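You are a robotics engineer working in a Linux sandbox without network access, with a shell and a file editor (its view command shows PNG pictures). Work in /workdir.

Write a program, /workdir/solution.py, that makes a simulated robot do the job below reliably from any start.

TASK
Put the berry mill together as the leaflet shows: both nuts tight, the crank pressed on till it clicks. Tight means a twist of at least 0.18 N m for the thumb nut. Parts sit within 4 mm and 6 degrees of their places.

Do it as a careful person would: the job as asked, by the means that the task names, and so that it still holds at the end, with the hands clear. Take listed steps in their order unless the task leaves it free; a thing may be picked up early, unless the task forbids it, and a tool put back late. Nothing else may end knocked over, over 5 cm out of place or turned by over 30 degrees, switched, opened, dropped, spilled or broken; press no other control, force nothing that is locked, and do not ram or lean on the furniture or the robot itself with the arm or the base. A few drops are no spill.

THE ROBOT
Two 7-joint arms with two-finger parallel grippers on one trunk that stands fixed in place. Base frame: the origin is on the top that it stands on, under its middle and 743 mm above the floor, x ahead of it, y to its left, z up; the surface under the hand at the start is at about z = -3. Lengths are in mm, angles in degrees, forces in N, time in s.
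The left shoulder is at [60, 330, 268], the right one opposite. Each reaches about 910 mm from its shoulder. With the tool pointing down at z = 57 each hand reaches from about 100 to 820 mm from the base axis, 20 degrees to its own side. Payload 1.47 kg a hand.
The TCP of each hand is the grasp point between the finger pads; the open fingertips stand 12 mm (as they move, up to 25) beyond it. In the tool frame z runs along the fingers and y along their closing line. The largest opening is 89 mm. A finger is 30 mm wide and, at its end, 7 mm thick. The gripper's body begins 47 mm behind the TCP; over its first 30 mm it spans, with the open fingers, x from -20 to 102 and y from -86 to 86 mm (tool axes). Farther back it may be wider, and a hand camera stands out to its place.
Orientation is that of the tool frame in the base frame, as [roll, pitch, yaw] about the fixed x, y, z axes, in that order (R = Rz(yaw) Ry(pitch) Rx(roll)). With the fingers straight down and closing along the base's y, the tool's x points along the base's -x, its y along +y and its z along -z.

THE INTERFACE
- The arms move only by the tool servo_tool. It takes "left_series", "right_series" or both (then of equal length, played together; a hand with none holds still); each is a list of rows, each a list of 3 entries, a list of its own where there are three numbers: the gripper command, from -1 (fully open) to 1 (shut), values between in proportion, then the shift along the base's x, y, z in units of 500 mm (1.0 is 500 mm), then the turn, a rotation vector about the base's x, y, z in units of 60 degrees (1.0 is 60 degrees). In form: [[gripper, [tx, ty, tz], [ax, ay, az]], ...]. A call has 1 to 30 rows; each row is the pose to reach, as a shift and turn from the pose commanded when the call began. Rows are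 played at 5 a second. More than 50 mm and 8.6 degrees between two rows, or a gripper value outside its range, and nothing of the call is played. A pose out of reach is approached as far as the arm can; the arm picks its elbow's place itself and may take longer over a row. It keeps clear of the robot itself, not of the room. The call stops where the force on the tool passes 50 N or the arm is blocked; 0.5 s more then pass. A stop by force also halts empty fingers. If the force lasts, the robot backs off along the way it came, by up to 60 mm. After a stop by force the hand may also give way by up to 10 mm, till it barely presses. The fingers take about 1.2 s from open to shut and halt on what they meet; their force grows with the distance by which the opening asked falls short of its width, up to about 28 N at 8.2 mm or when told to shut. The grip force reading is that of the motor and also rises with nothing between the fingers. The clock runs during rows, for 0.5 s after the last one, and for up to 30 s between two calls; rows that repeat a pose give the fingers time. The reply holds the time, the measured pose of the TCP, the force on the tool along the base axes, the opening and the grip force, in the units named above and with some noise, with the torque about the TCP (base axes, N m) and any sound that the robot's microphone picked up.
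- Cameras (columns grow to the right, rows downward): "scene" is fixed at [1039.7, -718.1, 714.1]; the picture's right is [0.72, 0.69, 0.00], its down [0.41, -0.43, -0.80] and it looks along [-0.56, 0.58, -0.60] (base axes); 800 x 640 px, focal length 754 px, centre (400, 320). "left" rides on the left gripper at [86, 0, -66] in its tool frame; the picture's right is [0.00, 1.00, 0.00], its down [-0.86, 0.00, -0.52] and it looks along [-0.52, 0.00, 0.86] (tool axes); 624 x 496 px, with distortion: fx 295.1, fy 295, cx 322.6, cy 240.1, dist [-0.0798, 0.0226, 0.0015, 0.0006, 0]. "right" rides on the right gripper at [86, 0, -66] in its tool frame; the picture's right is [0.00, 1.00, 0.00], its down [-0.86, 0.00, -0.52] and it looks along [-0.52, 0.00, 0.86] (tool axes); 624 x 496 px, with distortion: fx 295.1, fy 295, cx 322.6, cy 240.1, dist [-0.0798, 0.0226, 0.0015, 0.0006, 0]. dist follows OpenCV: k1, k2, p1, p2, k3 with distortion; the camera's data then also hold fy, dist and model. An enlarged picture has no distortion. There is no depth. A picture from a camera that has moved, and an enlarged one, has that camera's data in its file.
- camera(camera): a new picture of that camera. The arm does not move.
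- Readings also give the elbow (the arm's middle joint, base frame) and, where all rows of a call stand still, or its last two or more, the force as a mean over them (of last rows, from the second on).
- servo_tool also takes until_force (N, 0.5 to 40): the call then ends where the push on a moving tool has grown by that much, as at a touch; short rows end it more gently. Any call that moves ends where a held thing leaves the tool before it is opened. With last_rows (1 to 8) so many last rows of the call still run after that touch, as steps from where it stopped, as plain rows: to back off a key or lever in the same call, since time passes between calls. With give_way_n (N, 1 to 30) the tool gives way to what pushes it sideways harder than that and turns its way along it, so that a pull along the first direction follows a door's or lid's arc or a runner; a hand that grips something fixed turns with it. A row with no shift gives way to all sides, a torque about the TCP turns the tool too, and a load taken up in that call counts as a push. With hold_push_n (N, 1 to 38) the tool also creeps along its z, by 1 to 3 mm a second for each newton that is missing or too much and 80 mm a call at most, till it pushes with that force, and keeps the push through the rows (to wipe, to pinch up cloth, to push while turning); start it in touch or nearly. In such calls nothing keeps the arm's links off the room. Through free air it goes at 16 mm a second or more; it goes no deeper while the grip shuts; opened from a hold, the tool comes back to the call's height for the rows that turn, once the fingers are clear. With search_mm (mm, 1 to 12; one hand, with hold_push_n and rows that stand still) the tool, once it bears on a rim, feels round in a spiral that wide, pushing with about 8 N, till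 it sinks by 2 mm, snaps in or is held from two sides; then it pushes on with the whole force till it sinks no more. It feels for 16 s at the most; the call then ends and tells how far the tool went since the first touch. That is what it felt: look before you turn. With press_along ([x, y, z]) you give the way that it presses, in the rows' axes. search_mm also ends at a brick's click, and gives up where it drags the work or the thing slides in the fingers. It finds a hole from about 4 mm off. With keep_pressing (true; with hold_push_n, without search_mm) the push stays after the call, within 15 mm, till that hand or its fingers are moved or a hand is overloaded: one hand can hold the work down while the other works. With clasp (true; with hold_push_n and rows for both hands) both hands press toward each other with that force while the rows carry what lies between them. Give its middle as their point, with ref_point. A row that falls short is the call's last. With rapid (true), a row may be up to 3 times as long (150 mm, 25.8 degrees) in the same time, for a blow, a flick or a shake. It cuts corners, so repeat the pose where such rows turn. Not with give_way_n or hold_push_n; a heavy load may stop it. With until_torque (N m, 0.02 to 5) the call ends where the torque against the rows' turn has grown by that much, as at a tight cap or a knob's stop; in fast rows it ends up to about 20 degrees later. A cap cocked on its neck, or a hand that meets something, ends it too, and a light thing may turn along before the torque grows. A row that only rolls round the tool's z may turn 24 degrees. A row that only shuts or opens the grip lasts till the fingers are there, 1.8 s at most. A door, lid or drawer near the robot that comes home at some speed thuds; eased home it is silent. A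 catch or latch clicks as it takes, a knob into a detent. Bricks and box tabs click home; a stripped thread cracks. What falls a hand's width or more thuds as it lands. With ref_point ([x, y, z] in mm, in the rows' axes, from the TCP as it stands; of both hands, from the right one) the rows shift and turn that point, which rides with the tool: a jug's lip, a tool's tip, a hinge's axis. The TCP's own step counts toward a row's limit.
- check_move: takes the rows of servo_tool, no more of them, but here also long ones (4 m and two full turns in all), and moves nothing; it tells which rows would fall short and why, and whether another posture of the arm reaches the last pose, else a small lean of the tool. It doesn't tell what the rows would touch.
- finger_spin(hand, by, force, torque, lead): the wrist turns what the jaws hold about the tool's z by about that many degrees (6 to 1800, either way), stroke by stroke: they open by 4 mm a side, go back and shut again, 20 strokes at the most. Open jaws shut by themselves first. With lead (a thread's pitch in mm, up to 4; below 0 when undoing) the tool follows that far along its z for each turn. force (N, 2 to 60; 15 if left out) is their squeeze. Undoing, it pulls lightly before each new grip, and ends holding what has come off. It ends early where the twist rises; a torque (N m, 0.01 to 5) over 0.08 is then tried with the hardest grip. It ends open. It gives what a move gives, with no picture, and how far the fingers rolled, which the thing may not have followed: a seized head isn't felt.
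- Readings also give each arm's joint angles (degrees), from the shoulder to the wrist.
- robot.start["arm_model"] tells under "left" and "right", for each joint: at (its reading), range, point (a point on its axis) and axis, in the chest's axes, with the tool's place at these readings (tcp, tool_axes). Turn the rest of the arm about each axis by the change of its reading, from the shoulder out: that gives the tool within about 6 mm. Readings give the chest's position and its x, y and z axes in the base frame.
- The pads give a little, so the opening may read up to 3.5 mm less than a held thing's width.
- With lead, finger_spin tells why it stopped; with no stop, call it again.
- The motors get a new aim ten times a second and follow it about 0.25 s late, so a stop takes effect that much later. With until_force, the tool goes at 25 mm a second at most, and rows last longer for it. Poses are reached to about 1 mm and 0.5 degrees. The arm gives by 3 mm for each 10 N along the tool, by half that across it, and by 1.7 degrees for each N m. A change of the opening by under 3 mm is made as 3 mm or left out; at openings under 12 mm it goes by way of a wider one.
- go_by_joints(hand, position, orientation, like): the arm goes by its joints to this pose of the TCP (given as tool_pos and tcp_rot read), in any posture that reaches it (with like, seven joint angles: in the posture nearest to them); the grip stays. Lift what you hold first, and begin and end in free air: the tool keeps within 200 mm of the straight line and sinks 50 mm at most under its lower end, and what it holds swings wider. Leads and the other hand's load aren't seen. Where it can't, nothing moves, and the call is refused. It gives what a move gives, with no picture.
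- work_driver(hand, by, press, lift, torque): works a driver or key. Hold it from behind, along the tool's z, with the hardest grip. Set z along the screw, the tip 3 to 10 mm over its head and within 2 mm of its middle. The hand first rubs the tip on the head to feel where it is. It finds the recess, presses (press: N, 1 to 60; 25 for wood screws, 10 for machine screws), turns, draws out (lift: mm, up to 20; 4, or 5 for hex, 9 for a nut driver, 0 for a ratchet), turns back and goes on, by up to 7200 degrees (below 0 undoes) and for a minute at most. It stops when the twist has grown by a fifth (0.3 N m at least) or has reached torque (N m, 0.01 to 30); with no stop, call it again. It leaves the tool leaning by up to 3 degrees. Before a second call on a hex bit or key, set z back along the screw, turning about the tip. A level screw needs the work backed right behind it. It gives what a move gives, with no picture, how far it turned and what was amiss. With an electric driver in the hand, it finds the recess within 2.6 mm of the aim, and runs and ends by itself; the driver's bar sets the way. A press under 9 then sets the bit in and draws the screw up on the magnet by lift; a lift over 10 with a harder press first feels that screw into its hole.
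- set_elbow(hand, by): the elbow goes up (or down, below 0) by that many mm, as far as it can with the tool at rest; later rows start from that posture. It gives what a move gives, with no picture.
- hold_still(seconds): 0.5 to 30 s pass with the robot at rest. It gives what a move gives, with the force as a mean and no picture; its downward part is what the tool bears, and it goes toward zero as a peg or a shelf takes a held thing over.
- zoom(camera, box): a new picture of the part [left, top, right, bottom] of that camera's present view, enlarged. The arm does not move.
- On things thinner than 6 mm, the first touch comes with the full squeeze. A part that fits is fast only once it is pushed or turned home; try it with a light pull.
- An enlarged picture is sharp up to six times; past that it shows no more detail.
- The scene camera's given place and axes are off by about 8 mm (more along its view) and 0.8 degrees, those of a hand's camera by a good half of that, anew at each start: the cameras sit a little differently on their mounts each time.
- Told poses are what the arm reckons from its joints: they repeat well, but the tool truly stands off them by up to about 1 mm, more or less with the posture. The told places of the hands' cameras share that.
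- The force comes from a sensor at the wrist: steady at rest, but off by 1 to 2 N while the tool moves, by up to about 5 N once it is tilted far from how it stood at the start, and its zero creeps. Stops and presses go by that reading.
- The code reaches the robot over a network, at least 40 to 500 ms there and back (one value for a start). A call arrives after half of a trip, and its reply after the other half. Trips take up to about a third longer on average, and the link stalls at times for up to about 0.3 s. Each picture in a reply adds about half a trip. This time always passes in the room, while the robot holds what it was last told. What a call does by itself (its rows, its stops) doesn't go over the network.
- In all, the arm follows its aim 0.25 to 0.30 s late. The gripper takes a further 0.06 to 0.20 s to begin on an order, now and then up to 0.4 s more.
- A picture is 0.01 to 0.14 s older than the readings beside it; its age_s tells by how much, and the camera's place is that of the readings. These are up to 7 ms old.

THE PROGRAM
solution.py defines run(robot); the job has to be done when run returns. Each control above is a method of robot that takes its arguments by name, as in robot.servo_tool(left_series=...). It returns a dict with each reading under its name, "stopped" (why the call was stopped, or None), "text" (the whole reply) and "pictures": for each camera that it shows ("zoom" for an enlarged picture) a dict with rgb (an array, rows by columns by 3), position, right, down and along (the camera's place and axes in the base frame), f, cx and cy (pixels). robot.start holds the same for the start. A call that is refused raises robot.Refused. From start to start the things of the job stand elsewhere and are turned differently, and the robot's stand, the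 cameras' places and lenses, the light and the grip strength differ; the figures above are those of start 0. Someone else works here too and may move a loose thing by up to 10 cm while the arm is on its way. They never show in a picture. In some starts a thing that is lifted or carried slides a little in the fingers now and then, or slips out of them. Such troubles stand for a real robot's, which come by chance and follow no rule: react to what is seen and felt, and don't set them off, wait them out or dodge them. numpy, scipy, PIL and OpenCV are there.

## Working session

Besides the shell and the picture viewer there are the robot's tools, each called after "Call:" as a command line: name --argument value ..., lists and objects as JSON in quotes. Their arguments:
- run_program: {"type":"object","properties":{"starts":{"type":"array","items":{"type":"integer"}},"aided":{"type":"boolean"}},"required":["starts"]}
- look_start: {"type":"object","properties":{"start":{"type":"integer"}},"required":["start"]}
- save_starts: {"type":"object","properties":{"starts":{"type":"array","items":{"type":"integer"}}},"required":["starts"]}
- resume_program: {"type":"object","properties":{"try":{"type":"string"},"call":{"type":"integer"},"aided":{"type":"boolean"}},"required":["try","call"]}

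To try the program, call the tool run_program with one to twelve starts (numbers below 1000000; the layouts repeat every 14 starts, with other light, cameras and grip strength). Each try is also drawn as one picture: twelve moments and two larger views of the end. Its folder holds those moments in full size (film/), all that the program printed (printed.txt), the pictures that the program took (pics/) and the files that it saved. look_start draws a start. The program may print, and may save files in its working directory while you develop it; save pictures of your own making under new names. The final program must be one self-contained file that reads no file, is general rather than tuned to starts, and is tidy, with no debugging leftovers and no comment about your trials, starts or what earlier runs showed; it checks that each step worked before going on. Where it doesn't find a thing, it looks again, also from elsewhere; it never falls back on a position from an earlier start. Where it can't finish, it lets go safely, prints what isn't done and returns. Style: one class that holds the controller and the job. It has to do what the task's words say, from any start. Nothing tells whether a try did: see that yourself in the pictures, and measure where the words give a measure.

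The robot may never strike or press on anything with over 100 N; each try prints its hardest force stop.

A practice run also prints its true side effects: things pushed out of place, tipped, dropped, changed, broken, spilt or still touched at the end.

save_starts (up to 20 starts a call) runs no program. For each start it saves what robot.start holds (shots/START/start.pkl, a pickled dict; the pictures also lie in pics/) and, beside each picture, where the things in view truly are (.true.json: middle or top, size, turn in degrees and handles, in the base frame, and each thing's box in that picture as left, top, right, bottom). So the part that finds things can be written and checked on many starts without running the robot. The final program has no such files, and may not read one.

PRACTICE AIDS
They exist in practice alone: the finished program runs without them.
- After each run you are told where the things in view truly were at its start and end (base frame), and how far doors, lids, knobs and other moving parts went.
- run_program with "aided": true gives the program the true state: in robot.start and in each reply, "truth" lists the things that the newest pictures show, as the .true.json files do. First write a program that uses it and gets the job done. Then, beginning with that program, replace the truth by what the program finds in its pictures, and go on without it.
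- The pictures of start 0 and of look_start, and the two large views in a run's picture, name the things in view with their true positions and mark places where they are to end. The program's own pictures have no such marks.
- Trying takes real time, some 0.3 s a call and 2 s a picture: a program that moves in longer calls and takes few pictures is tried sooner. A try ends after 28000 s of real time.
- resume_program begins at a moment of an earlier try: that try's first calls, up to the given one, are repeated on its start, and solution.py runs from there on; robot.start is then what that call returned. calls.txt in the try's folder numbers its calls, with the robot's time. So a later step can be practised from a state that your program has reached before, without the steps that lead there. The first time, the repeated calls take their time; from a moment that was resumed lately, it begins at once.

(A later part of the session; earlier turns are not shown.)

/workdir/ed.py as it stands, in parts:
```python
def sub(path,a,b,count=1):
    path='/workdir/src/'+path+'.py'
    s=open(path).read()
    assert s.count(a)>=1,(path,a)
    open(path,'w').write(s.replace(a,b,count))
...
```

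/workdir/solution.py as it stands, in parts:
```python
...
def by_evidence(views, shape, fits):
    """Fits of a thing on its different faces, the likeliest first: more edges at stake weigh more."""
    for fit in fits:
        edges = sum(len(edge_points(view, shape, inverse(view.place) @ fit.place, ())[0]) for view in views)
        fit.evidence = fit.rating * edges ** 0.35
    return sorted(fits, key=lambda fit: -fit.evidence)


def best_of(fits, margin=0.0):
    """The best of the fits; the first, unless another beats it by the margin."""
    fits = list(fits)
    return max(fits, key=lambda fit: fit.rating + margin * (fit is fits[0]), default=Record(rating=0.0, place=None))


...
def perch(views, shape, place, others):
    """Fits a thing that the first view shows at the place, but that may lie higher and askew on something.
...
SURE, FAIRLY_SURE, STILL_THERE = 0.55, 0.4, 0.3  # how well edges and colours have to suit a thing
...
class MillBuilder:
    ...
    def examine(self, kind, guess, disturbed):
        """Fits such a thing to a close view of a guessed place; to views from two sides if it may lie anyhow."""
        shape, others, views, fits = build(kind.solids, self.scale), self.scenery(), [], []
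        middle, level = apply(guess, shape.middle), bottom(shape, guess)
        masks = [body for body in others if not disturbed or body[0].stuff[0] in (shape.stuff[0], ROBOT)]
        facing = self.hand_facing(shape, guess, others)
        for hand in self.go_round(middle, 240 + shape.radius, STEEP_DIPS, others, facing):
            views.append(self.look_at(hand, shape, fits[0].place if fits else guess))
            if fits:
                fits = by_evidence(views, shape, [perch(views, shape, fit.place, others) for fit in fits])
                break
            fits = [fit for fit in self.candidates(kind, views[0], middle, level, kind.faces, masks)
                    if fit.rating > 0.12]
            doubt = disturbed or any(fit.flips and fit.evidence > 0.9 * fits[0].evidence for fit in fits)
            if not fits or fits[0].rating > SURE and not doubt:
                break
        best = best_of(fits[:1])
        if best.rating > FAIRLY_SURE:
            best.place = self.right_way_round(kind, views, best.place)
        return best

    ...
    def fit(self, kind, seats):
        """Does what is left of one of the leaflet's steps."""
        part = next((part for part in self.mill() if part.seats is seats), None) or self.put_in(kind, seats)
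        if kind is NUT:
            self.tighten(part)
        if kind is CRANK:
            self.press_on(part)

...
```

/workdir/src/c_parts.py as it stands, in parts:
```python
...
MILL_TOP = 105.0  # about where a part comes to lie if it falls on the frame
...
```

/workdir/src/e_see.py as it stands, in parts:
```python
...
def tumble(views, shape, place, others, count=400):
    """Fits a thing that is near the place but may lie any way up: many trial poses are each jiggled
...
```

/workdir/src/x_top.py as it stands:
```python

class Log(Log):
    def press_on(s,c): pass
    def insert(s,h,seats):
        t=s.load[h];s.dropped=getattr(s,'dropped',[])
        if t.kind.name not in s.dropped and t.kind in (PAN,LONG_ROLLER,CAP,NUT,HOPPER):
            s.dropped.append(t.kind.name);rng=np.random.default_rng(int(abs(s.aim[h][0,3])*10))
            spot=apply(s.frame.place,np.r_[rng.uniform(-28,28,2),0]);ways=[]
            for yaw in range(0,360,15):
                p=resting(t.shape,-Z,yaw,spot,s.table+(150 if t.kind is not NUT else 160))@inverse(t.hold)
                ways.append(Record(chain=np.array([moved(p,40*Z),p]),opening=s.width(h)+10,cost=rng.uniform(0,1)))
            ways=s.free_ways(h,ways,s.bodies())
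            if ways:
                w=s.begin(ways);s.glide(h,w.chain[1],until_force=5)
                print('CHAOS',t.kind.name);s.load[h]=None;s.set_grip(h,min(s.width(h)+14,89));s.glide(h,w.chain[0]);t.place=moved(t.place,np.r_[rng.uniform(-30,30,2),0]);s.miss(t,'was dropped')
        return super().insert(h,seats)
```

```bash
cd /workdir && cat src/i_job.py src/z_run.py
```

```text
    # ------------------------------------------------ a site for the frame

    def strain(self, site, limit):
        """The cost of the hardest step with the frame at the site, whichever of its good sides a part is taken from;
        inf if that is over the limit."""
        around = self.room + solid(thing for thing in self.things if thing.kind in dict(IN_CRADLE))
        parts = [next(thing for thing in self.things if thing.kind is kind) for kind, _ in STEPS]
        mill = [(self.frame.shape, site)] + [
            (part.shape, site @ self.sized(seats[len(seats) // 2])) for part, (_, seats) in zip(parts, STEPS)]
        hardest = 0.0
        for step in (0, *range(len(STEPS), 0, -1)):
            if step == len(STEPS):
                choices = [self.ways_to_press(site, mill + around)]
            else:
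                ways = self.ways_to_fit(parts[step], STEPS[step][1], mill[:step + 1], around)
                choices = [[way for way in ways if way.grip.rotation[:, 2] @ down > 0]
                           for down, flips in parts[step].kind.faces if not flips]
            hardest = max(hardest, *(choice[0].cost if choice else np.inf for choice in choices))
            if hardest > limit:
                return np.inf
        return hardest

    def sweep_of(self, site):
        """The frame's base at places along its way to the site."""
        base = build([box((-100, 100), (-75, 75), (0, 120), BROWN)], self.scale)
        return [(base, blend(self.frame.place, site, share)) for share in np.linspace(1, 0, 7, endpoint=False)]

    def in_the_way(self, things, bodies, room):
        return [thing for thing in things for points in [apply(thing.place, skin(thing.shape))]
                if body_gaps(points[None], np.zeros(len(points)), bodies)[0] < room]

    def choose_site(self):
        """A place to which the frame is easily drawn and where the work is easily done, or None."""
        start, space = self.frame.place, build(WORK_SPACE, self.scale)
        fixed = self.room[1:] + solid(thing for thing in self.things if thing.kind is CRADLE)
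        rim = skin(build([box((-100, 100), (-75, 75), (4, 5), BROWN)], self.scale))
        room = min(body_gaps(apply(start, rim)[None], np.zeros(len(rim)), fixed)[0] - 1, 15)
        sites = []
        for offset, yaw in itertools.product(plan_grid((0, 0, 0), 7, 50.0), range(-180, 180, 20)):
            site = moved(start @ turn(Z, yaw), offset)
            if 250 < site[0, 3] < 750 and abs(site[1, 3]) < 400 and inside(self.outline, site[:3, 3]) > 150:
                swept = self.sweep_of(site)
                if body_gaps(carried(np.array([p for _, p in swept]), rim), np.zeros(len(rim)), fixed).min() > room:
                    sites.append((np.linalg.norm(offset) / 150 + abs(yaw) / 60, swept + [(space, site)]))
        best, least, spare = None, np.inf, 40
        for effort, swept in sorted(sites, key=lambda pair: pair[0]):
            site, effort = swept[-1][1], effort + 0.5 * len(self.in_the_way(self.loose(), swept, 8))
            if spare and least - effort > 1.5:
                total = effort + self.strain(site, min(least - effort, HARDEST - 1))
                spare -= best is not None
                if total < least:
                    best, least = site, total
            elif not spare:
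                break
        return best

    def drag(self, site):
        """Draws the frame, which is too heavy to lift, toward the site by one of its walls."""
        frame, ways = self.frame, []
        distance, angle = apart(frame.place, site)
        for share, hand in itertools.product((1.0, 0.5), HANDS):
            goal = blend(frame.place, site, share * min(1, 200 / (distance + 1), 60 / (angle + 1)))
            beyond = goal @ turn(Z, np.clip(gap(frame.place, goal)[5], -8, 8))
            places = [blend(frame.place, goal, part) for part in (0, 0.25, 0.5, 0.75)] + [beyond, goal]
            options = []
            for grip in FRAME.grips:
                hold = self.hold_of(grip)
                at = frame.place @ hold
                chain = [moved(at @ shift(z=-60), 50 * Z), at @ shift(z=-60), at @ shift(z=-25), at]
                chain += [moved(place @ hold, 4 * Z) for place in places] + [goal @ hold, goal @ hold @ shift(z=-70)]
                options.append(Record(thing=frame, grip=grip, goal=goal, chain=np.array(chain),
                                      opening=self.spread(grip, 26), cost=6 * (1 - share)))
            ways += self.free_ways(hand, options, self.bodies(frame))
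        way = self.begin(cheapest(ways))
        self.reach_for(way)
        if not self.glide(way.hand, *way.chain[4:7], speed=70, wait=0):
            self.glide(way.hand, *way.chain[7:-1], speed=70)
        self.set_grip(way.hand, way.opening)
        self.way_out[way.hand] = [self.aim[way.hand] @ shift(z=-70)]
        self.place_at(frame, self.tool(way.hand) @ inverse(self.hold_of(way.grip)))
        self.withdraw(way.hand)
        self.find_again(frame)

    def place_frame(self):
        """Sees to it that the frame stands where the hands can do every step."""
        site, space = None, build(WORK_SPACE, self.scale)
        for _ in range(10):
            if self.strain(self.frame.place, HARDEST) <= HARDEST:
                self.keep_clear = [(space, self.frame.place)]
                return
            if site is None or max(apart(site, self.frame.place)) < 6:
                site = self.choose_site()
            if site is None:
                break
            self.keep_clear = self.sweep_of(site) + [(space, site)]
            for thing in self.in_the_way(self.loose(), self.keep_clear[:-1], 14):
                if thing.kind not in dict(IN_CRADLE):
                    self.relay(thing, self.ways_to_fit(thing, thing.kind.seats, [(self.frame.shape, site)], self.room))
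            self.drag(site)
        raise RuntimeError("the frame cannot be brought to a place where it can be worked on")

    # ---------------------------------------------------------- the steps

    def fetch(self, kind, seats):
        """Picks up a part of the kind so that it can be fitted, moving it or others first if need be."""
        parts = [thing for thing in self.loose() if thing.kind is kind]
        for _ in range(5):
            puts = self.ways_to_fit_now(parts[0], seats, parts)
            ways = cheapest(way for part in parts for way in self.ways_to_fetch(part, part.place, puts))
            if ways:
                return self.take(ways)
            if not (puts and any(self.relay(part, puts) for part in sorted(parts, key=self.flips))):
                self.make_room(parts[0], None if puts else seats)
        raise RuntimeError(f"the {kind.name} cannot be picked up for fitting")

    def make_room(self, part, seats):
        """Moves away a loose thing that keeps the hands from the seats or, without seats, from the part."""
        def opens(without):
            if seats:
                return self.ways_to_fit_now(part, seats, without)
            return any(self.ways_to_take(hand, part, part.place, part.kind.pinches, without) for hand in HANDS)

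        spot = (self.frame if seats else part).place[:3, 3]
        others = sorted((thing for thing in self.loose() if thing is not part),
                        key=lambda thing: np.linalg.norm(thing.place[:3, 3] - spot))
        singly, jointly = [thing for thing in others if opens([thing])], others if opens(others) else []
        for thing in jointly[::-1]:
            rest = [each for each in jointly if each is not thing]
            jointly = rest if opens(rest) else jointly
        if not any(self.relay(thing) for thing in singly or jointly):
            stuck = [*singly, *jointly, part][0] if seats else part
            stuck.lost = True
            if bottom(stuck.shape, stuck.place) < self.table + 30 and not (seats and stuck is part):
                self.draw_out(stuck)
            raise RuntimeError(f"the hands could not get at the {part.kind.name} or its seat")

    def insert(self, hand, seats):
        """Leads the held part into one of the seats, by sight and at the last by touch."""
        thing, kind = self.load[hand], self.load[hand].kind
        way = self.begin(way for grip in (self.grip_in_use(thing), thing.grip)
                         for way in self.ways_to_fit_now(thing, seats, hands=[hand], grips=[grip]))

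        def sighted():
            self.sight(hand, self.frame, 3.0)
            self.check_hold(hand)
            return np.array([self.frame.place @ self.sized(shift(*offset) @ way.path.seat) @ turn(Z, way.twin)
                             @ inverse(thing.hold) for offset in kind.way])

        chain = sighted()
        for aside in (0, 0, 0) if kind.search else (0, -1.5, 1.5, -3, 3):
            self.way_out[hand] = [chain[0]]
            self.glide(hand, chain[1], speed=70)
            chain = sighted() @ shift(x=aside)
            for step in range(1, len(chain) - 1):
                if self.touch(hand, chain[step], force=4):
                    break
                self.way_out[hand].insert(0, chain[step])
            else:
                if self.feel_in(hand, chain[-1], unit((chain[-1] - chain[-2])[:3, 3])):
                    return
            self.withdraw(hand)
        raise RuntimeError(f"the {kind.name} does not go into its seat")

    def feel_in(self, hand, goal, inward):
        """The last of a part's way, groping about if it stands on the seat's rim; tells whether it went in."""
        kind = self.load[hand].kind
        for push in (0, kind.search) if kind.search else (0,):
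            if not self.touch(hand, moved(goal, kind.feel * inward), speed=12) and kind is CRANK:
                raise RuntimeError("the crank's hub has not met the shaft")
            if push:
                self.glide(hand, self.aim[hand], wait=3, hold_push_n=push, search_mm=4, press_along=inward.tolist())
            missing = (goal - self.unloaded(hand))[:3, 3] @ inward
            if missing < kind.short and (kind is not NUT or self.start_thread(hand)):
                if kind is PAN:
                    self.touch(hand, moved(self.aim[hand], -10 * Z - 3 * inward), speed=8)
                    self.touch(hand, moved(self.aim[hand], 0.5 * Z + 5 * inward), speed=5)
                return True
        return False

    def start_thread(self, hand):
        """Gives the held nut half a turn on its stud; tells whether it then withstands a light pull."""
        start = self.aim[hand]
        self.glide(hand, start @ turn(Z, STROKE), speed=200, hold_push_n=3)
        self.glide(hand, self.aim[hand])
        if self.touch(hand, moved(self.aim[hand], 5 * Z), speed=8):
            return True
        self.glide(hand, moved(start, 5 * Z), speed=200)
        return False

    def put_in(self, kind, seats):
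        """Sets a part of the kind into one of the seats; returns that part."""
        hand = self.fetch(kind, seats)
        part, self.load[hand].seats = self.load[hand], seats
        self.insert(hand, seats)
        self.release(hand)
        if kind is NUT:
            self.note_seated(part)
        elif not self.check_seat(part, hand):
            raise RuntimeError(f"the {kind.name} is not in its seat")
        return part

    def tighten(self, nut):
        """Turns a nut down its stud, stroke by stroke, till it is tight on its cap."""
        way = self.begin(cheapest(way for hand in HANDS for way in self.ways_to_take(
            hand, nut, nut.place, NUT.grips, after=NUT.after)))
        self.reach_for(way)
        hand, start = way.hand, self.aim[way.hand]
        for _ in range(22):
            reply = self.call("finger_spin", hand=hand, by=STROKE, force=15, torque=NUT_TORQUE, lead=1.0)
            self.aim[hand], self.opening[hand] = self.tool(hand), self.width(hand)
            self.way_out[hand] = [self.aim[hand] @ shift(z=-60)]
            if "torque asked for" in (reply["stopped"] or ""):
                break
            start = pose((start[:3, 3] + self.aim[hand][:3, 3]) / 2, start[:3, :3])
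            start[2, 3] = self.aim[hand][2, 3] - 0.2
            self.glide(hand, start @ turn(Z, STROKE / 2), start, speed=230)
        else:
            self.miss(nut, "does not get tight")
        self.withdraw(hand)
        self.check_seat(nut, hand)
        self.note_seated(nut)
        if nut.lost or nut.seat[2, 3] > nut.seats[0][2, 3] + 4:
            raise RuntimeError("the nut is not down on its cap")

    def fit(self, kind, seats):
        """Does what is left of one of the leaflet's steps."""
        part = next((part for part in self.mill() if part.seats is seats), None) or self.put_in(kind, seats)
        if kind is NUT:
            self.tighten(part)
        if kind is CRANK:
            self.press_on(part)

    def begin_press(self, pushes):
        """Brings both hands to the start of one of the pushes, in whichever order that works; returns that push."""
        for push in pushes[:3]:
            for first, second in itertools.permutations((push.brace, push)):
                with contextlib.suppress(RuntimeError):
                    self.begin([first])
                    self.begin([second], alone=False)
                    return push
        raise RuntimeError("the hands find no free way to press the crank on")

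    def press_on(self, crank):
        """Presses the crank on till it clicks, while the other hand holds the frame from the far side."""
        push = self.begin_press(self.ways_to_press(self.frame.place, self.bodies(), crank.seat[0, 3]))
        brace, axis = push.brace, self.frame.place[:3, 0]
        self.heard.clear()
        for way, toward in ((brace, axis), (push, -axis)):
            self.way_out[way.hand] = [way.chain[1], way.chain[0]]
            self.glide(way.hand, way.chain[1] @ shift(z=-45))
            if self.touch(way.hand, way.chain[1], force=5):
                self.miss(crank, "or the frame is in the fingers' way")
            if not self.touch(way.hand, moved(way.chain[1], (24 + crank.kind.play[0]) * toward), speed=10):
                self.miss(crank, "or the frame is not met by the fingers")
        for force in (8, 14, 20, 26, 32, 38, 38):
            if not self.clicked():
                self.glide(push.hand, self.aim[push.hand], wait=5, hold_push_n=force, press_along=(-axis).tolist())
        self.glide(push.hand, push.chain[1], speed=40)
        self.aim[push.hand] = self.unloaded(push.hand)
        self.withdraw(push.hand)
        self.withdraw(brace.hand)
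        if not self.clicked():
            self.miss(crank, "has not clicked")

    def clicked(self):
        return any(word in sound for sound in self.heard for word in ("snap", "click"))

    # ------------------------------------------------------ the whole job

    def free_hands(self):
        for hand in HANDS:
            self.withdraw(hand)
            if self.load[hand]:
                self.set_down(hand)

    def persist(self, step, *arguments, attempts=14):
        """Does a step; after a mishap, frees the hands, finds what was lost and tries again."""
        for _ in range(attempts):
            try:
                self.free_hands()
                for thing in self.things:
                    if thing.lost:
                        self.find_again(thing)
                return step(*arguments)
            except self.mishaps as mishap:
                print(f"Trouble: {mishap}.")
        raise RuntimeError("a step keeps failing")

    def stand_clear(self):
        """Lets go of everything, safely, and folds the arms away."""
        for hand in HANDS:
            with contextlib.suppress(*self.mishaps):
                self.free_hands()
            with contextlib.suppress(*self.mishaps):
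                self.lower(hand)
        for hand in [*self.rest] * 2:
            with contextlib.suppress(*self.mishaps):
                self.make_way_for(other(hand))

    def build_mill(self):
        to_do = [f"fitting the {kind.name}" for kind, _ in STEPS]
        try:
            self.survey()
            self.persist(self.place_frame, attempts=5)
            for kind, seats in STEPS:
                self.persist(self.fit, kind, seats)
                to_do.pop(0)
        except self.mishaps as trouble:
            print(f"Giving up: {trouble}.")
        finally:
            self.stand_clear()
            print("Not done: " + ", ".join(to_do) + "." if to_do else "The mill is put together.")


def run(robot):
    MillBuilder(robot).build_mill()
```

```bash
cd /workdir && python - <<'E'
from ed import *
sub('f_look','''                fits = by_evidence(views, shape, [perch(views, shape, fit.place, others) for fit in fits])
                break
''','''                fits = by_evidence(views, shape, [perch(views, shape, fit.place, others) for fit in fits])
                if fits[0].rating < SURE and level > self.table + MILL_TOP / 2:
                    fits = [best_of([fits[0], tumble(views, shape, fits[0].place, others)])]
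                break
''')
E
grep -n "SURE" src/*.py | head -3; ./mk.sh x_log.py x_top.py; python -c "import ast;ast.parse(open('solution.py').read())"; cat sh.sh; ls runs | tail -8
```

```text
src/f_look.py:269:                if fits[0].rating < SURE and level > self.table + MILL_TOP / 2:
src/f_look.py:275:            if not fits or fits[0].rating > SURE and not doubt:
src/f_look.py:278:        if best.rating > FAIRLY_SURE:
#!/bin/bash
# sh.sh RUN_startS PATTERN NTH BEFORE AFTER : short log excerpt
f=runs/$1/dev.txt; n=$(grep -n "$2" $f | sed -n "${3}p" | cut -d: -f1)
sed -n "$((n-$4)),$((n+$5))p" $f | sed -E "s/ q \[[^]]*\]//; s/sup \[[^]]*\] //; s/\{'until_f': ([0-9.]+)\}/uf\1/; s/stopped in row [0-9]+ \([a-z ]+\): //; s/, /,/g" | cut -c1-${6:-130}
061_start3129
061_start3130
061_start3134
062_start3134
063_start3138
063_start3140
063_start3144
063_start3148
```

Call:
run_program --starts '[3138,3140,3144,3148]' --aided true

```text
start 3138: the program ran to its end; ended at 1017 s after 585 calls; force stops 0; side effects: none; picture: runs/064_start3138/film.png
truly, at the start (base frame, mm): mill frame middle [482.0, -92.0, 63.0], turned 94.0 degrees; juice pan middle [342.0, 125.0, 10.0], turned -15.0 degrees; long-shafted roller middle [755.0, 61.0, 19.0], turned 53.0 degrees; short-shafted roller middle [723.0, -5.0, 19.0], turned 53.0 degrees; bearing cap middle [668.0, -223.0, 6.0], turned 8.0 degrees; bearing cap middle [749.0, -131.0, 6.0], turned 136.0 degrees; wooden hopper middle [136.0, 7.0, 37.0], turned 175.0 degrees; thumb nut middle [650.0, -309.0, 1.0], turned 115.0 degrees; thumb nut middle [676.0, -134.0, 1.0], turned 77.0 degrees; crank middle [270.0, -92.0, 4.0], turned 169.0 degrees; roller cradle middle [746.0, 25.0, 3.0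], turned 143.0 degrees; leaflet middle [535.0, -443.0, 118.0], turned 175.0 degrees
truly, at the end (base frame, mm): mill frame middle [482.0, -92.0, 63.0], turned 94.0 degrees; juice pan middle [499.0, -90.0, 25.0], turned 94.0 degrees; long-shafted roller middle [501.0, -77.0, 92.0], turned 4.0 degrees; short-shafted roller middle [461.0, -93.0, 92.0], turned 4.0 degrees; bearing cap middle [453.0, -68.0, 112.0], turned -86.0 degrees; bearing cap middle [487.0, -153.0, 112.0], turned 94.0 degrees; wooden hopper middle [266.0, 135.0, 37.0], turned 150.0 degrees; thumb nut middle [650.0, -309.0, 1.0], turned 115.0 degrees; thumb nut middle [676.0, -134.0, 1.0], turned 77.0 degrees; crank middle [270.0, -92.0, 4.0], turned 169.0 degrees

start 3140: the program ran to its end; ended at 1059 s after 694 calls; force stops 0; side effects: none; picture: runs/064_start3140/film.png
truly, at the start (base frame, mm): mill frame middle [390.0, -177.0, 69.0], turned 30.0 degrees; juice pan middle [418.0, -416.0, 16.0], turned -27.0 degrees; long-shafted roller middle [140.0, -88.0, 25.0], turned -114.0 degrees; short-shafted roller middle [155.0, -17.0, 25.0], turned -114.0 degrees; bearing cap middle [317.0, 168.0, 13.0], turned -113.0 degrees; bearing cap middle [271.0, -2.0, 13.0], turned 38.0 degrees; wooden hopper middle [565.0, -656.0, 43.0], turned -133.0 degrees; thumb nut middle [292.0, 54.0, 7.0], turned -59.0 degrees; thumb nut middle [218.0, 144.0, 7.0], turned -16.0 degrees; crank middle [511.0, -287.0, 10.0], turned -54.0 degrees; leaflet middle [648.0, -6.0, 129.0], turned -45.0 degrees; roller cradle middle [140.0, -51.0, 9.0], turned -24.0 degrees
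truly, at the end (base frame, mm): mill frame middle [382.0, -169.0, 69.0], turned 30.0 degrees; juice pan middle [670.0, -407.0, 16.0], turned -90.0 degrees; long-shafted roller middle [140.0, -88.0, 25.0], turned -114.0 degrees; short-shafted roller middle [155.0, -17.0, 25.0], turned -114.0 degrees; bearing cap middle [317.0, 168.0, 13.0], turned -113.0 degrees; bearing cap middle [271.0, -2.0, 13.0], turned 38.0 degrees; wooden hopper middle [565.0, -656.0, 43.0], turned -133.0 degrees; thumb nut middle [292.0, 54.0, 7.0], turned -59.0 degrees; thumb nut middle [218.0, 144.0, 7.0], turned -16.0 degrees; crank middle [511.0, -287.0, 10.0], turned -54.0 degrees
CRASH

start 3144: the program ran to its end; ended at 778 s after 503 calls; force stops 0; side effects: none; picture: runs/064_start3144/film.png
truly, at the start (base frame, mm): mill frame middle [491.0, -247.0, 66.0], turned 8.0 degrees; juice pan middle [603.0, -43.0, 15.0], turned 129.0 degrees; long-shafted roller middle [277.0, -122.0, 24.0], turned -84.0 degrees; short-shafted roller middle [255.0, -56.0, 24.0], turned -84.0 degrees; bearing cap middle [412.0, -42.0, 12.0], turned -56.0 degrees; bearing cap middle [189.0, 75.0, 12.0], turned 18.0 degrees; wooden hopper middle [912.0, -210.0, 41.0], turned -112.0 degrees; thumb nut middle [329.0, -276.0, 6.0], turned -137.0 degrees; thumb nut middle [540.0, 95.0, 6.0], turned 21.0 degrees; crank middle [851.0, -69.0, 9.0], turned -6.0 degrees; leaflet middle [613.0, 232.0, 127.0], turned -7.0 degrees; roller cradle middle [259.0, -91.0, 8.0], turned 6.0 degrees
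truly, at the end (base frame, mm): mill frame middle [491.0, -247.0, 66.0], turned 8.0 degrees; juice pan middle [493.0, -264.0, 29.0], turned 8.0 degrees; long-shafted roller middle [509.0, -265.0, 93.0], turned 98.0 degrees; short-shafted roller middle [490.0, -227.0, 93.0], turned -82.0 degrees; bearing cap middle [475.0, -223.0, 112.0], turned 8.0 degrees; bearing cap middle [433.0, -256.0, 113.0], turned 8.0 degrees; wooden hopper middle [912.0, -210.0, 41.0], turned -112.0 degrees; thumb nut middle [329.0, -276.0, 6.0], turned -137.0 degrees; thumb nut middle [540.0, 95.0, 6.0], turned 21.0 degrees; crank middle [851.0, -69.0, 9.0], turned -6.0 degrees
CRASH

start 3148: the program ran to its end; ended at 739 s after 416 calls; force stops 0; side effects: none; picture: runs/064_start3148/film.png
truly, at the start (base frame, mm): mill frame middle [355.0, -199.0, 62.0], turned -85.0 degrees; juice pan middle [469.0, -398.0, 12.0], turned -15.0 degrees; long-shafted roller middle [122.0, -81.0, 21.0], turned -158.0 degrees; short-shafted roller middle [180.0, -41.0, 21.0], turned -158.0 degrees; bearing cap middle [23.0, 148.0, 8.0], turned -62.0 degrees; bearing cap middle [320.0, 16.0, 8.0], turned -128.0 degrees; wooden hopper middle [604.0, -566.0, 38.0], turned -135.0 degrees; thumb nut middle [276.0, 97.0, 3.0], turned -115.0 degrees; thumb nut middle [363.0, 49.0, 3.0], turned 78.0 degrees; crank middle [693.0, -87.0, 5.0], turned -60.0 degrees; leaflet middle [505.0, 165.0, 128.0], turned -39.0 degrees; roller cradle middle [147.0, -55.0, 5.0], turned -68.0 degrees
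truly, at the end (base frame, mm): mill frame middle [445.0, -201.0, 62.0], turned -83.0 degrees; juice pan middle [428.0, -204.0, 26.0], turned -83.0 degrees; long-shafted roller middle [427.0, -216.0, 90.0], turned -173.0 degrees; short-shafted roller middle [464.0, -199.0, 90.0], turned -173.0 degrees; bearing cap middle [438.0, -143.0, 109.0], turned 97.0 degrees; bearing cap middle [419.0, -204.0, 109.0], turned 97.0 degrees; wooden hopper middle [604.0, -566.0, 38.0], turned -135.0 degrees; thumb nut middle [276.0, 97.0, 3.0], turned -115.0 degrees; thumb nut middle [363.0, 49.0, 3.0], turned 78.0 degrees; crank middle [693.0, -87.0, 5.0], turned -60.0 degrees
CRASH
```

```bash
cd /workdir && for s in 3138 3140 3144 3148; do echo "== $s"; grep -E "^(CHAOS|Trouble|Giving|Not done|examine|Traceback|.*Error)" runs/064_start$s/dev.txt | cut -c1-120 | awk '/^examine/{n++; if(n>4) next} !/^examine/{n=0} {print}' | head -40; done
```

```text
== 3138
CHAOS pan
Trouble: the pan was dropped.
examine #19 pan 0.77 err [-0.   0.  -1.8] yaw 23.1 tilt 90 up [ 1. -0. -0.] bottom -1.4
CHAOS long roller
Trouble: the long roller was dropped.
examine #67 long roller 0.22 err [   7.7   -1.4 -102. ] yaw -17.2 tilt 84 up [-0. -0.  1.] bottom 15.0
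examine #69 long roller 0.28 err [-19.1  -4.7 -34. ] yaw -18.4 tilt 84 up [-0.85  0.48 -0.21] bottom 23.3
Trouble: the right arm finds no free way.
examine #76 long roller 0.51 err [ -5.9  30.7 -98.1] yaw -26.1 tilt 84 up [-0.14  0.19  0.97] bottom 15.1
examine #78 long roller 0.44 err [ 24.3  25.9 -31.1] yaw 31.5 tilt 84 up [ 0.77 -0.62  0.15] bottom 32.5
Trouble: no hand finds a free way to the work.
examine #87 long roller 0.37 err [ 11.3  25.3 -70.4] yaw -21.1 tilt 84 up [-0.06  0.    1.  ] bottom 44.9
examine #89 long roller 0.66 err [-0.4 -1.  -1.4] yaw -26.4 tilt 84 up [ 0.09 -0.1   0.99] bottom 110.7
CHAOS cap
Trouble: the cap was dropped.
examine #109 cap 0.15 err [-352.3  111.6 -106.7] yaw 32.1 tilt 16 up [ 1. -0. -0.] bottom -0.3
examine #111 cap 0.43 err [ 3.6  0.7 13.6] yaw -3.0 tilt 16 up [ 0.  0. -1.] bottom 120.6
examine #113 cap 0.38 err [16.5  7.1 14.6] yaw 14.5 tilt 16 up [ 0.45 -0.37  0.81] bottom 109.0
examine #115 cap 0.10 err [-205.1  -11.1 -106.5] yaw -19.7 tilt 16 up [-1.  0.  0.] bottom -0.1
Trouble: the cap has been moved.
examine #142 cap 0.44 err [-0.1  0.5  9.7] yaw 2.1 tilt 16 up [ 0.06 -0.05 -1.  ] bottom 114.1
examine #144 cap 0.27 err [-185.3  159.4 -106.4] yaw -38.1 tilt 16 up [ 1. -0. -0.] bottom 0.1
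Trouble: the left arm was stopped on its way (the tool falls short).
Trouble: the left arm was stopped on its way (the tool falls short).
Trouble: the left arm was stopped on its way (the tool falls short).
Trouble: the left arm was stopped on its way (the tool falls short).
Trouble: the left arm was stopped on its way (the tool falls short).
Trouble: the left arm was stopped on its way (the tool falls short).
Trouble: the left arm was stopped on its way (the tool falls short).
Trouble: the left arm was stopped on its way (the tool falls short).
Trouble: the left arm was stopped on its way (the tool falls short).
Trouble: the left arm was stopped on its way (the tool falls short).
Trouble: the left arm was stopped on its way (the tool falls short).
Trouble: the left arm was stopped on its way (the tool falls short).
Trouble: the left arm was stopped on its way (the tool falls short).
Giving up: a step keeps failing.
Not done: fitting the cap, fitting the nut, fitting the nut, fitting the hopper, fitting the crank.
== 3140
CHAOS pan
Trouble: the pan was dropped.
examine #18 pan 0.12 err [-510.8  614.8  -83.8] yaw -39.3 tilt 18 up [ 1. -0.  0.] bottom 0.0
examine #20 pan 0.14 err [ -9.9  26.  -39.4] yaw 2.5 tilt 18 up [ 0. -1. -0.] bottom 12.1
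examine #22 pan 0.68 err [0.8 0.4 1.3] yaw 0.1 tilt 18 up [0.24 0.19 0.95] bottom 93.3
Trouble: the pan does not go into its seat.
Trouble: the pan does not go into its seat.
Trouble: the pan does not go into its seat.
Trouble: the pan has slipped out of the fingers.
examine #77 pan 0.85 err [-0.   0.6 -0.4] yaw 0.3 tilt 0 up [ 0. -0.  1.] bottom -0.6
Trouble: the pan does not go into its seat.
Trouble: the pan does not go into its seat.
Trouble: the pan does not go into its seat.
Trouble: the pan does not go into its seat.
Trouble: the pan does not go into its seat.
Trouble: the pan does not go into its seat.
Not done: fitting the pan, fitting the short roller, fitting the long roller, fitting the cap, fitting the cap, fitting 
Traceback (most recent call last):
TimeoutError: step too long
== 3144
CHAOS pan
Trouble: the pan was dropped.
examine #19 pan 0.33 err [-40.   21.6 -63.8] yaw -10.2 tilt 38 up [-0.04 -0.05 -1.  ] bottom 40.6
examine #21 pan 0.48 err [-1.6  0.9 -3.7] yaw -2.2 tilt 38 up [-0.33  0.34  0.88] bottom 78.0
Trouble: the pan is not where it was.
examine #34 pan 0.23 err [-65.7   1.4 -98.2] yaw -10.6 tilt 36 up [ 0.  0. -1.] bottom 12.4
examine #36 pan 0.62 err [1.8 0.4 0.1] yaw -0.3 tilt 36 up [-0.35  0.45  0.82] bottom 78.2
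Trouble: the long roller has slipped out of the fingers.
examine #69 long roller 0.21 err [-21.9  71.   -8.8] yaw 1.2 tilt 90 up [0. 0. 1.] bottom -0.1
examine #71 long roller 0.58 err [ 0.9 -0.2 -1.3] yaw 0.7 tilt 90 up [-0.  0.  1.] bottom 7.5
CHAOS long roller
Trouble: the long roller was dropped.
examine #82 long roller 0.05 err [-19.6 -31.9 -64.6] yaw -4.9 tilt 75 up [-0.  0.  1.] bottom 46.2
examine #84 long roller 0.13 err [-170.2  115.7 -110.8] yaw -32.8 tilt 75 up [-0. -0.  1.] bottom -0.0
examine #87 long roller 0.14 err [-193.2  152.8 -110.9] yaw 0.2 tilt 75 up [-0. -0.  1.] bottom -0.0
Trouble: the long roller is not to be seen.
examine #96 long roller 0.11 err [-16.1 -31.  -64.6] yaw 13.1 tilt 75 up [-0. -0.  1.] bottom 46.3
examine #98 long roller 0.61 err [ 0.2  0.2 -0.7] yaw -23.8 tilt 75 up [0.24 0.12 0.96] bottom 97.0
CHAOS cap
Trouble: the cap was dropped.
examine #125 cap 0.84 err [ 3.1 -1.3  2.9] yaw 0.3 tilt 17 up [ 0.   -0.3   0.95] bottom 98.6
Trouble: the cap has slipped out of the fingers.
Not done: fitting the cap, fitting the nut, fitting the nut, fitting the hopper, fitting the crank.
Traceback (most recent call last):
IndexError: list index out of range
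== 3148
examine #14 frame 0.84 at [ 434.1 -202.5   61.8] up [-0.  0.  1.] bottom -0.4
examine #20 frame 0.85 at [ 445.6 -200.3   61.7] up [-0.  0.  1.] bottom -0.4
CHAOS pan
Trouble: the pan was dropped.
examine #37 pan 0.16 err [ -7.7  72.1 -59.5] yaw 30.3 tilt 10 up [-0. -1. -0.] bottom 11.8
examine #39 pan 0.82 err [ 0.7 -0.2 -0.9] yaw 0.4 tilt 10 up [-0.01 -0.17  0.98] bottom 114.7
CHAOS long roller
Trouble: the long roller was dropped.
examine #71 long roller 0.50 err [3.5 7.2 7.4] yaw 0.0 tilt 91 up [0. 0. 1.] bottom 112.2
examine #75 long roller 0.07 err [-431.3 -107.2 -104.8] yaw 9.5 tilt 91 up [-0.  0.  1.] bottom -0.1
CHAOS cap
Trouble: the cap was dropped.
examine #95 cap 0.44 err [ 3.5  0.9 15.1] yaw -0.2 tilt 17 up [ 0.06 -0.16 -0.99] bottom 110.8
examine #97 cap 0.40 err [20.3  2.3 19.4] yaw 27.1 tilt 17 up [-0.74  0.47  0.49] bottom 107.3
examine #99 cap 0.14 err [ 482.1 -397.2 -101.6] yaw -42.0 tilt 17 up [ 0.  0. -1.] bottom -0.1
examine #101 cap 0.14 err [ 482.5 -396.4 -101.6] yaw -41.9 tilt 17 up [ 0.  0. -1.] bottom -0.1
Trouble: the cap has been moved.
Trouble: the cap is not between the fingers as it should be.
Not done: fitting the cap, fitting the nut, fitting the nut, fitting the hopper, fitting the crank.
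Traceback (most recent call last):
IndexError: list index out of range
```

```bash
cd /workdir && for s in 3144 3148; do grep -A40 Traceback runs/064_start$s/dev.txt | grep -v '\^\^' | tail -12 | cut -c1-170; done; bash sh.sh 064_start3138 "stopped on its way" 1 22 14 200
```

```text
    return MillBuilder.persist(s,step,*a,**k)
  File "solution.py", line 2412, in persist
    return step(*arguments)
  File "solution.py", line 2355, in fit
    part = next((part for part in self.mill() if part.seats is seats), None) or self.put_in(kind, seats)
  File "solution.py", line 2320, in put_in
    hand = self.fetch(kind, seats)
  File "solution.py", line 2236, in fetch
    puts = self.ways_to_fit_now(parts[0], seats, parts)
IndexError: list index out of range

== end | call 503 t 777.9 real 846 sim 676 cpu 148 MB 356
    return MillBuilder.persist(s,step,*a,**k)
  File "solution.py", line 2412, in persist
    return step(*arguments)
  File "solution.py", line 2355, in fit
    part = next((part for part in self.mill() if part.seats is seats), None) or self.put_in(kind, seats)
  File "solution.py", line 2320, in put_in
    hand = self.fetch(kind, seats)
  File "solution.py", line 2236, in fetch
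    puts = self.ways_to_fit_now(parts[0], seats, parts)
IndexError: list index out of range

== end | call 416 t 738.7 real 820 sim 645 cpu 162 MB 491
 . 498 go_by   l [170.1,-84.6,172.7] F [0.2,-0.3,0.2] w 88.3 DEV13 
close #140 cap [] [109. -49.   4.]
 . 500 go_by   l [486.7,-90.4,291.2] F [0.1,0.1,0.1] w 88.3  
close #141 cap [(0.52,0),(0.41,2),(0.37,1),(0.37,1)] err [ 2.1  0.8 -2.7] yaw 4.5 tilt 16
 . 502 go_by   l [527.7,-41.8,278.3] F [-0.1,-0.1,-0.1] w 88.3  
examine #142 cap 0.44 err [-0.1  0.5  9.7] yaw 2.1 tilt 16 up [ 0.06 -0.05 -1.  ] bottom 114.1
 . 504 go_by   l [278.3,20.4,174.3] F [0.2,-0.2,0.1] w 88.3  
close #143 cap [(0.43,2),(0.33,1),(0.33,1),(0.31,0)] err [-183.5  165.2 -107. ] yaw -36.6 tilt 16
 . 506 go_by   l [208.3,20.0,174.6] F [-0.1,-0.2,0.0] w 88.3  
examine #144 cap 0.27 err [-185.3  159.4 -106.4] yaw -38.1 tilt 16 up [ 1. -0. -0.] bottom 0.1
 . 508 go_by   l [157.0,25.7,304.3] F [0.2,-0.3,-0.4] w 88.3  
 . 509 go_by   l [59.5,138.7,166.4] F [0.3,-0.3,0.4] w 88.3  
 . 510 go_by   l [18.8,158.2,175.6] F [0.2,0.0,0.3] w 88.3  
 . 511 go_by   l [-86.5,116.4,203.1] F [-0.1,-0.1,0.4] w 88.3  
 . 512 go_by   l [-191.9,88.6,175.1] F [0.2,-0.4,-0.2] w 88.3  
close #145 cap [(0.11,0),(0.08,2),(0.09,1),(0.09,1)] err [-588.1  197.4 -107. ] yaw -12.3 tilt 16
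 . 514 go_by   l [-287.1,191.9,536.4] F [0.0,-0.3,0.0] w 88.3 DEV121 
515 REFUSED go_by_joints it found no way there; nothing moved [-177.   -0.  296.] [ 58.  21.  91. 102. -32. 103.  43.]
 . 516 servo   l [-177.3,0.2,297.1] F [-0.1,-0.1,0.0] w 88.3  
517 REFUSED go_by_joints it found no way there; nothing moved [ 156. -143.  361.] [ 80.  -8.  -0. 107.  -4.  71.  21.]
 . 518 servo   l [-99.1,-68.7,308.5] F [0.3,-0.4,0.1] w 88.3  
SHORT FAIL left [270.5  40.2] [ 156. -143.  361.]
Trouble: the left arm was stopped on its way (the tool falls short).
522 REFUSED go_by_joints it found no way there; nothing moved [-23. -93. 414.] [ 29. -27.  56.  99.  18.  89. -44.]
 . 523 servo   l [-96.7,-64.0,331.3] F [0.0,-0.3,0.4] w 88.3  
SHORT FAIL left [114.8  34. ] [-23. -93. 414.]
Trouble: the left arm was stopped on its way (the tool falls short).
527 REFUSED go_by_joints it found no way there; nothing moved [ 26. -85. 437.] [ 26. -29.  51.  99.  18.  91. -32.]
 . 528 servo   l [-96.7,-64.0,331.1] F [-0.2,-0.1,0.3] w 88.3  
SHORT FAIL left [163.7  17.5] [ 26. -85. 437.]
Trouble: the left arm was stopped on its way (the tool falls short).
532 REFUSED go_by_joints it found no way there; nothing moved [ 24. -86. 440.] [ 27. -29.  51.  98.  18.  91. -32.]
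 . 533 servo   l [-96.7,-64.0,331.1] F [-0.1,-0.2,0.3] w 88.3  
SHORT FAIL left [164.4  17.8] [ 24. -86. 440.]
Trouble: the left arm was stopped on its way (the tool falls short).
537 REFUSED go_by_joints it found no way there; nothing moved [ 24. -86. 441.] [ 27. -29.  51.  98.  18.  91. -32.]
 . 538 servo   l [-96.7,-64.0,331.1] F [-0.1,-0.4,0.3] w 88.3  
```

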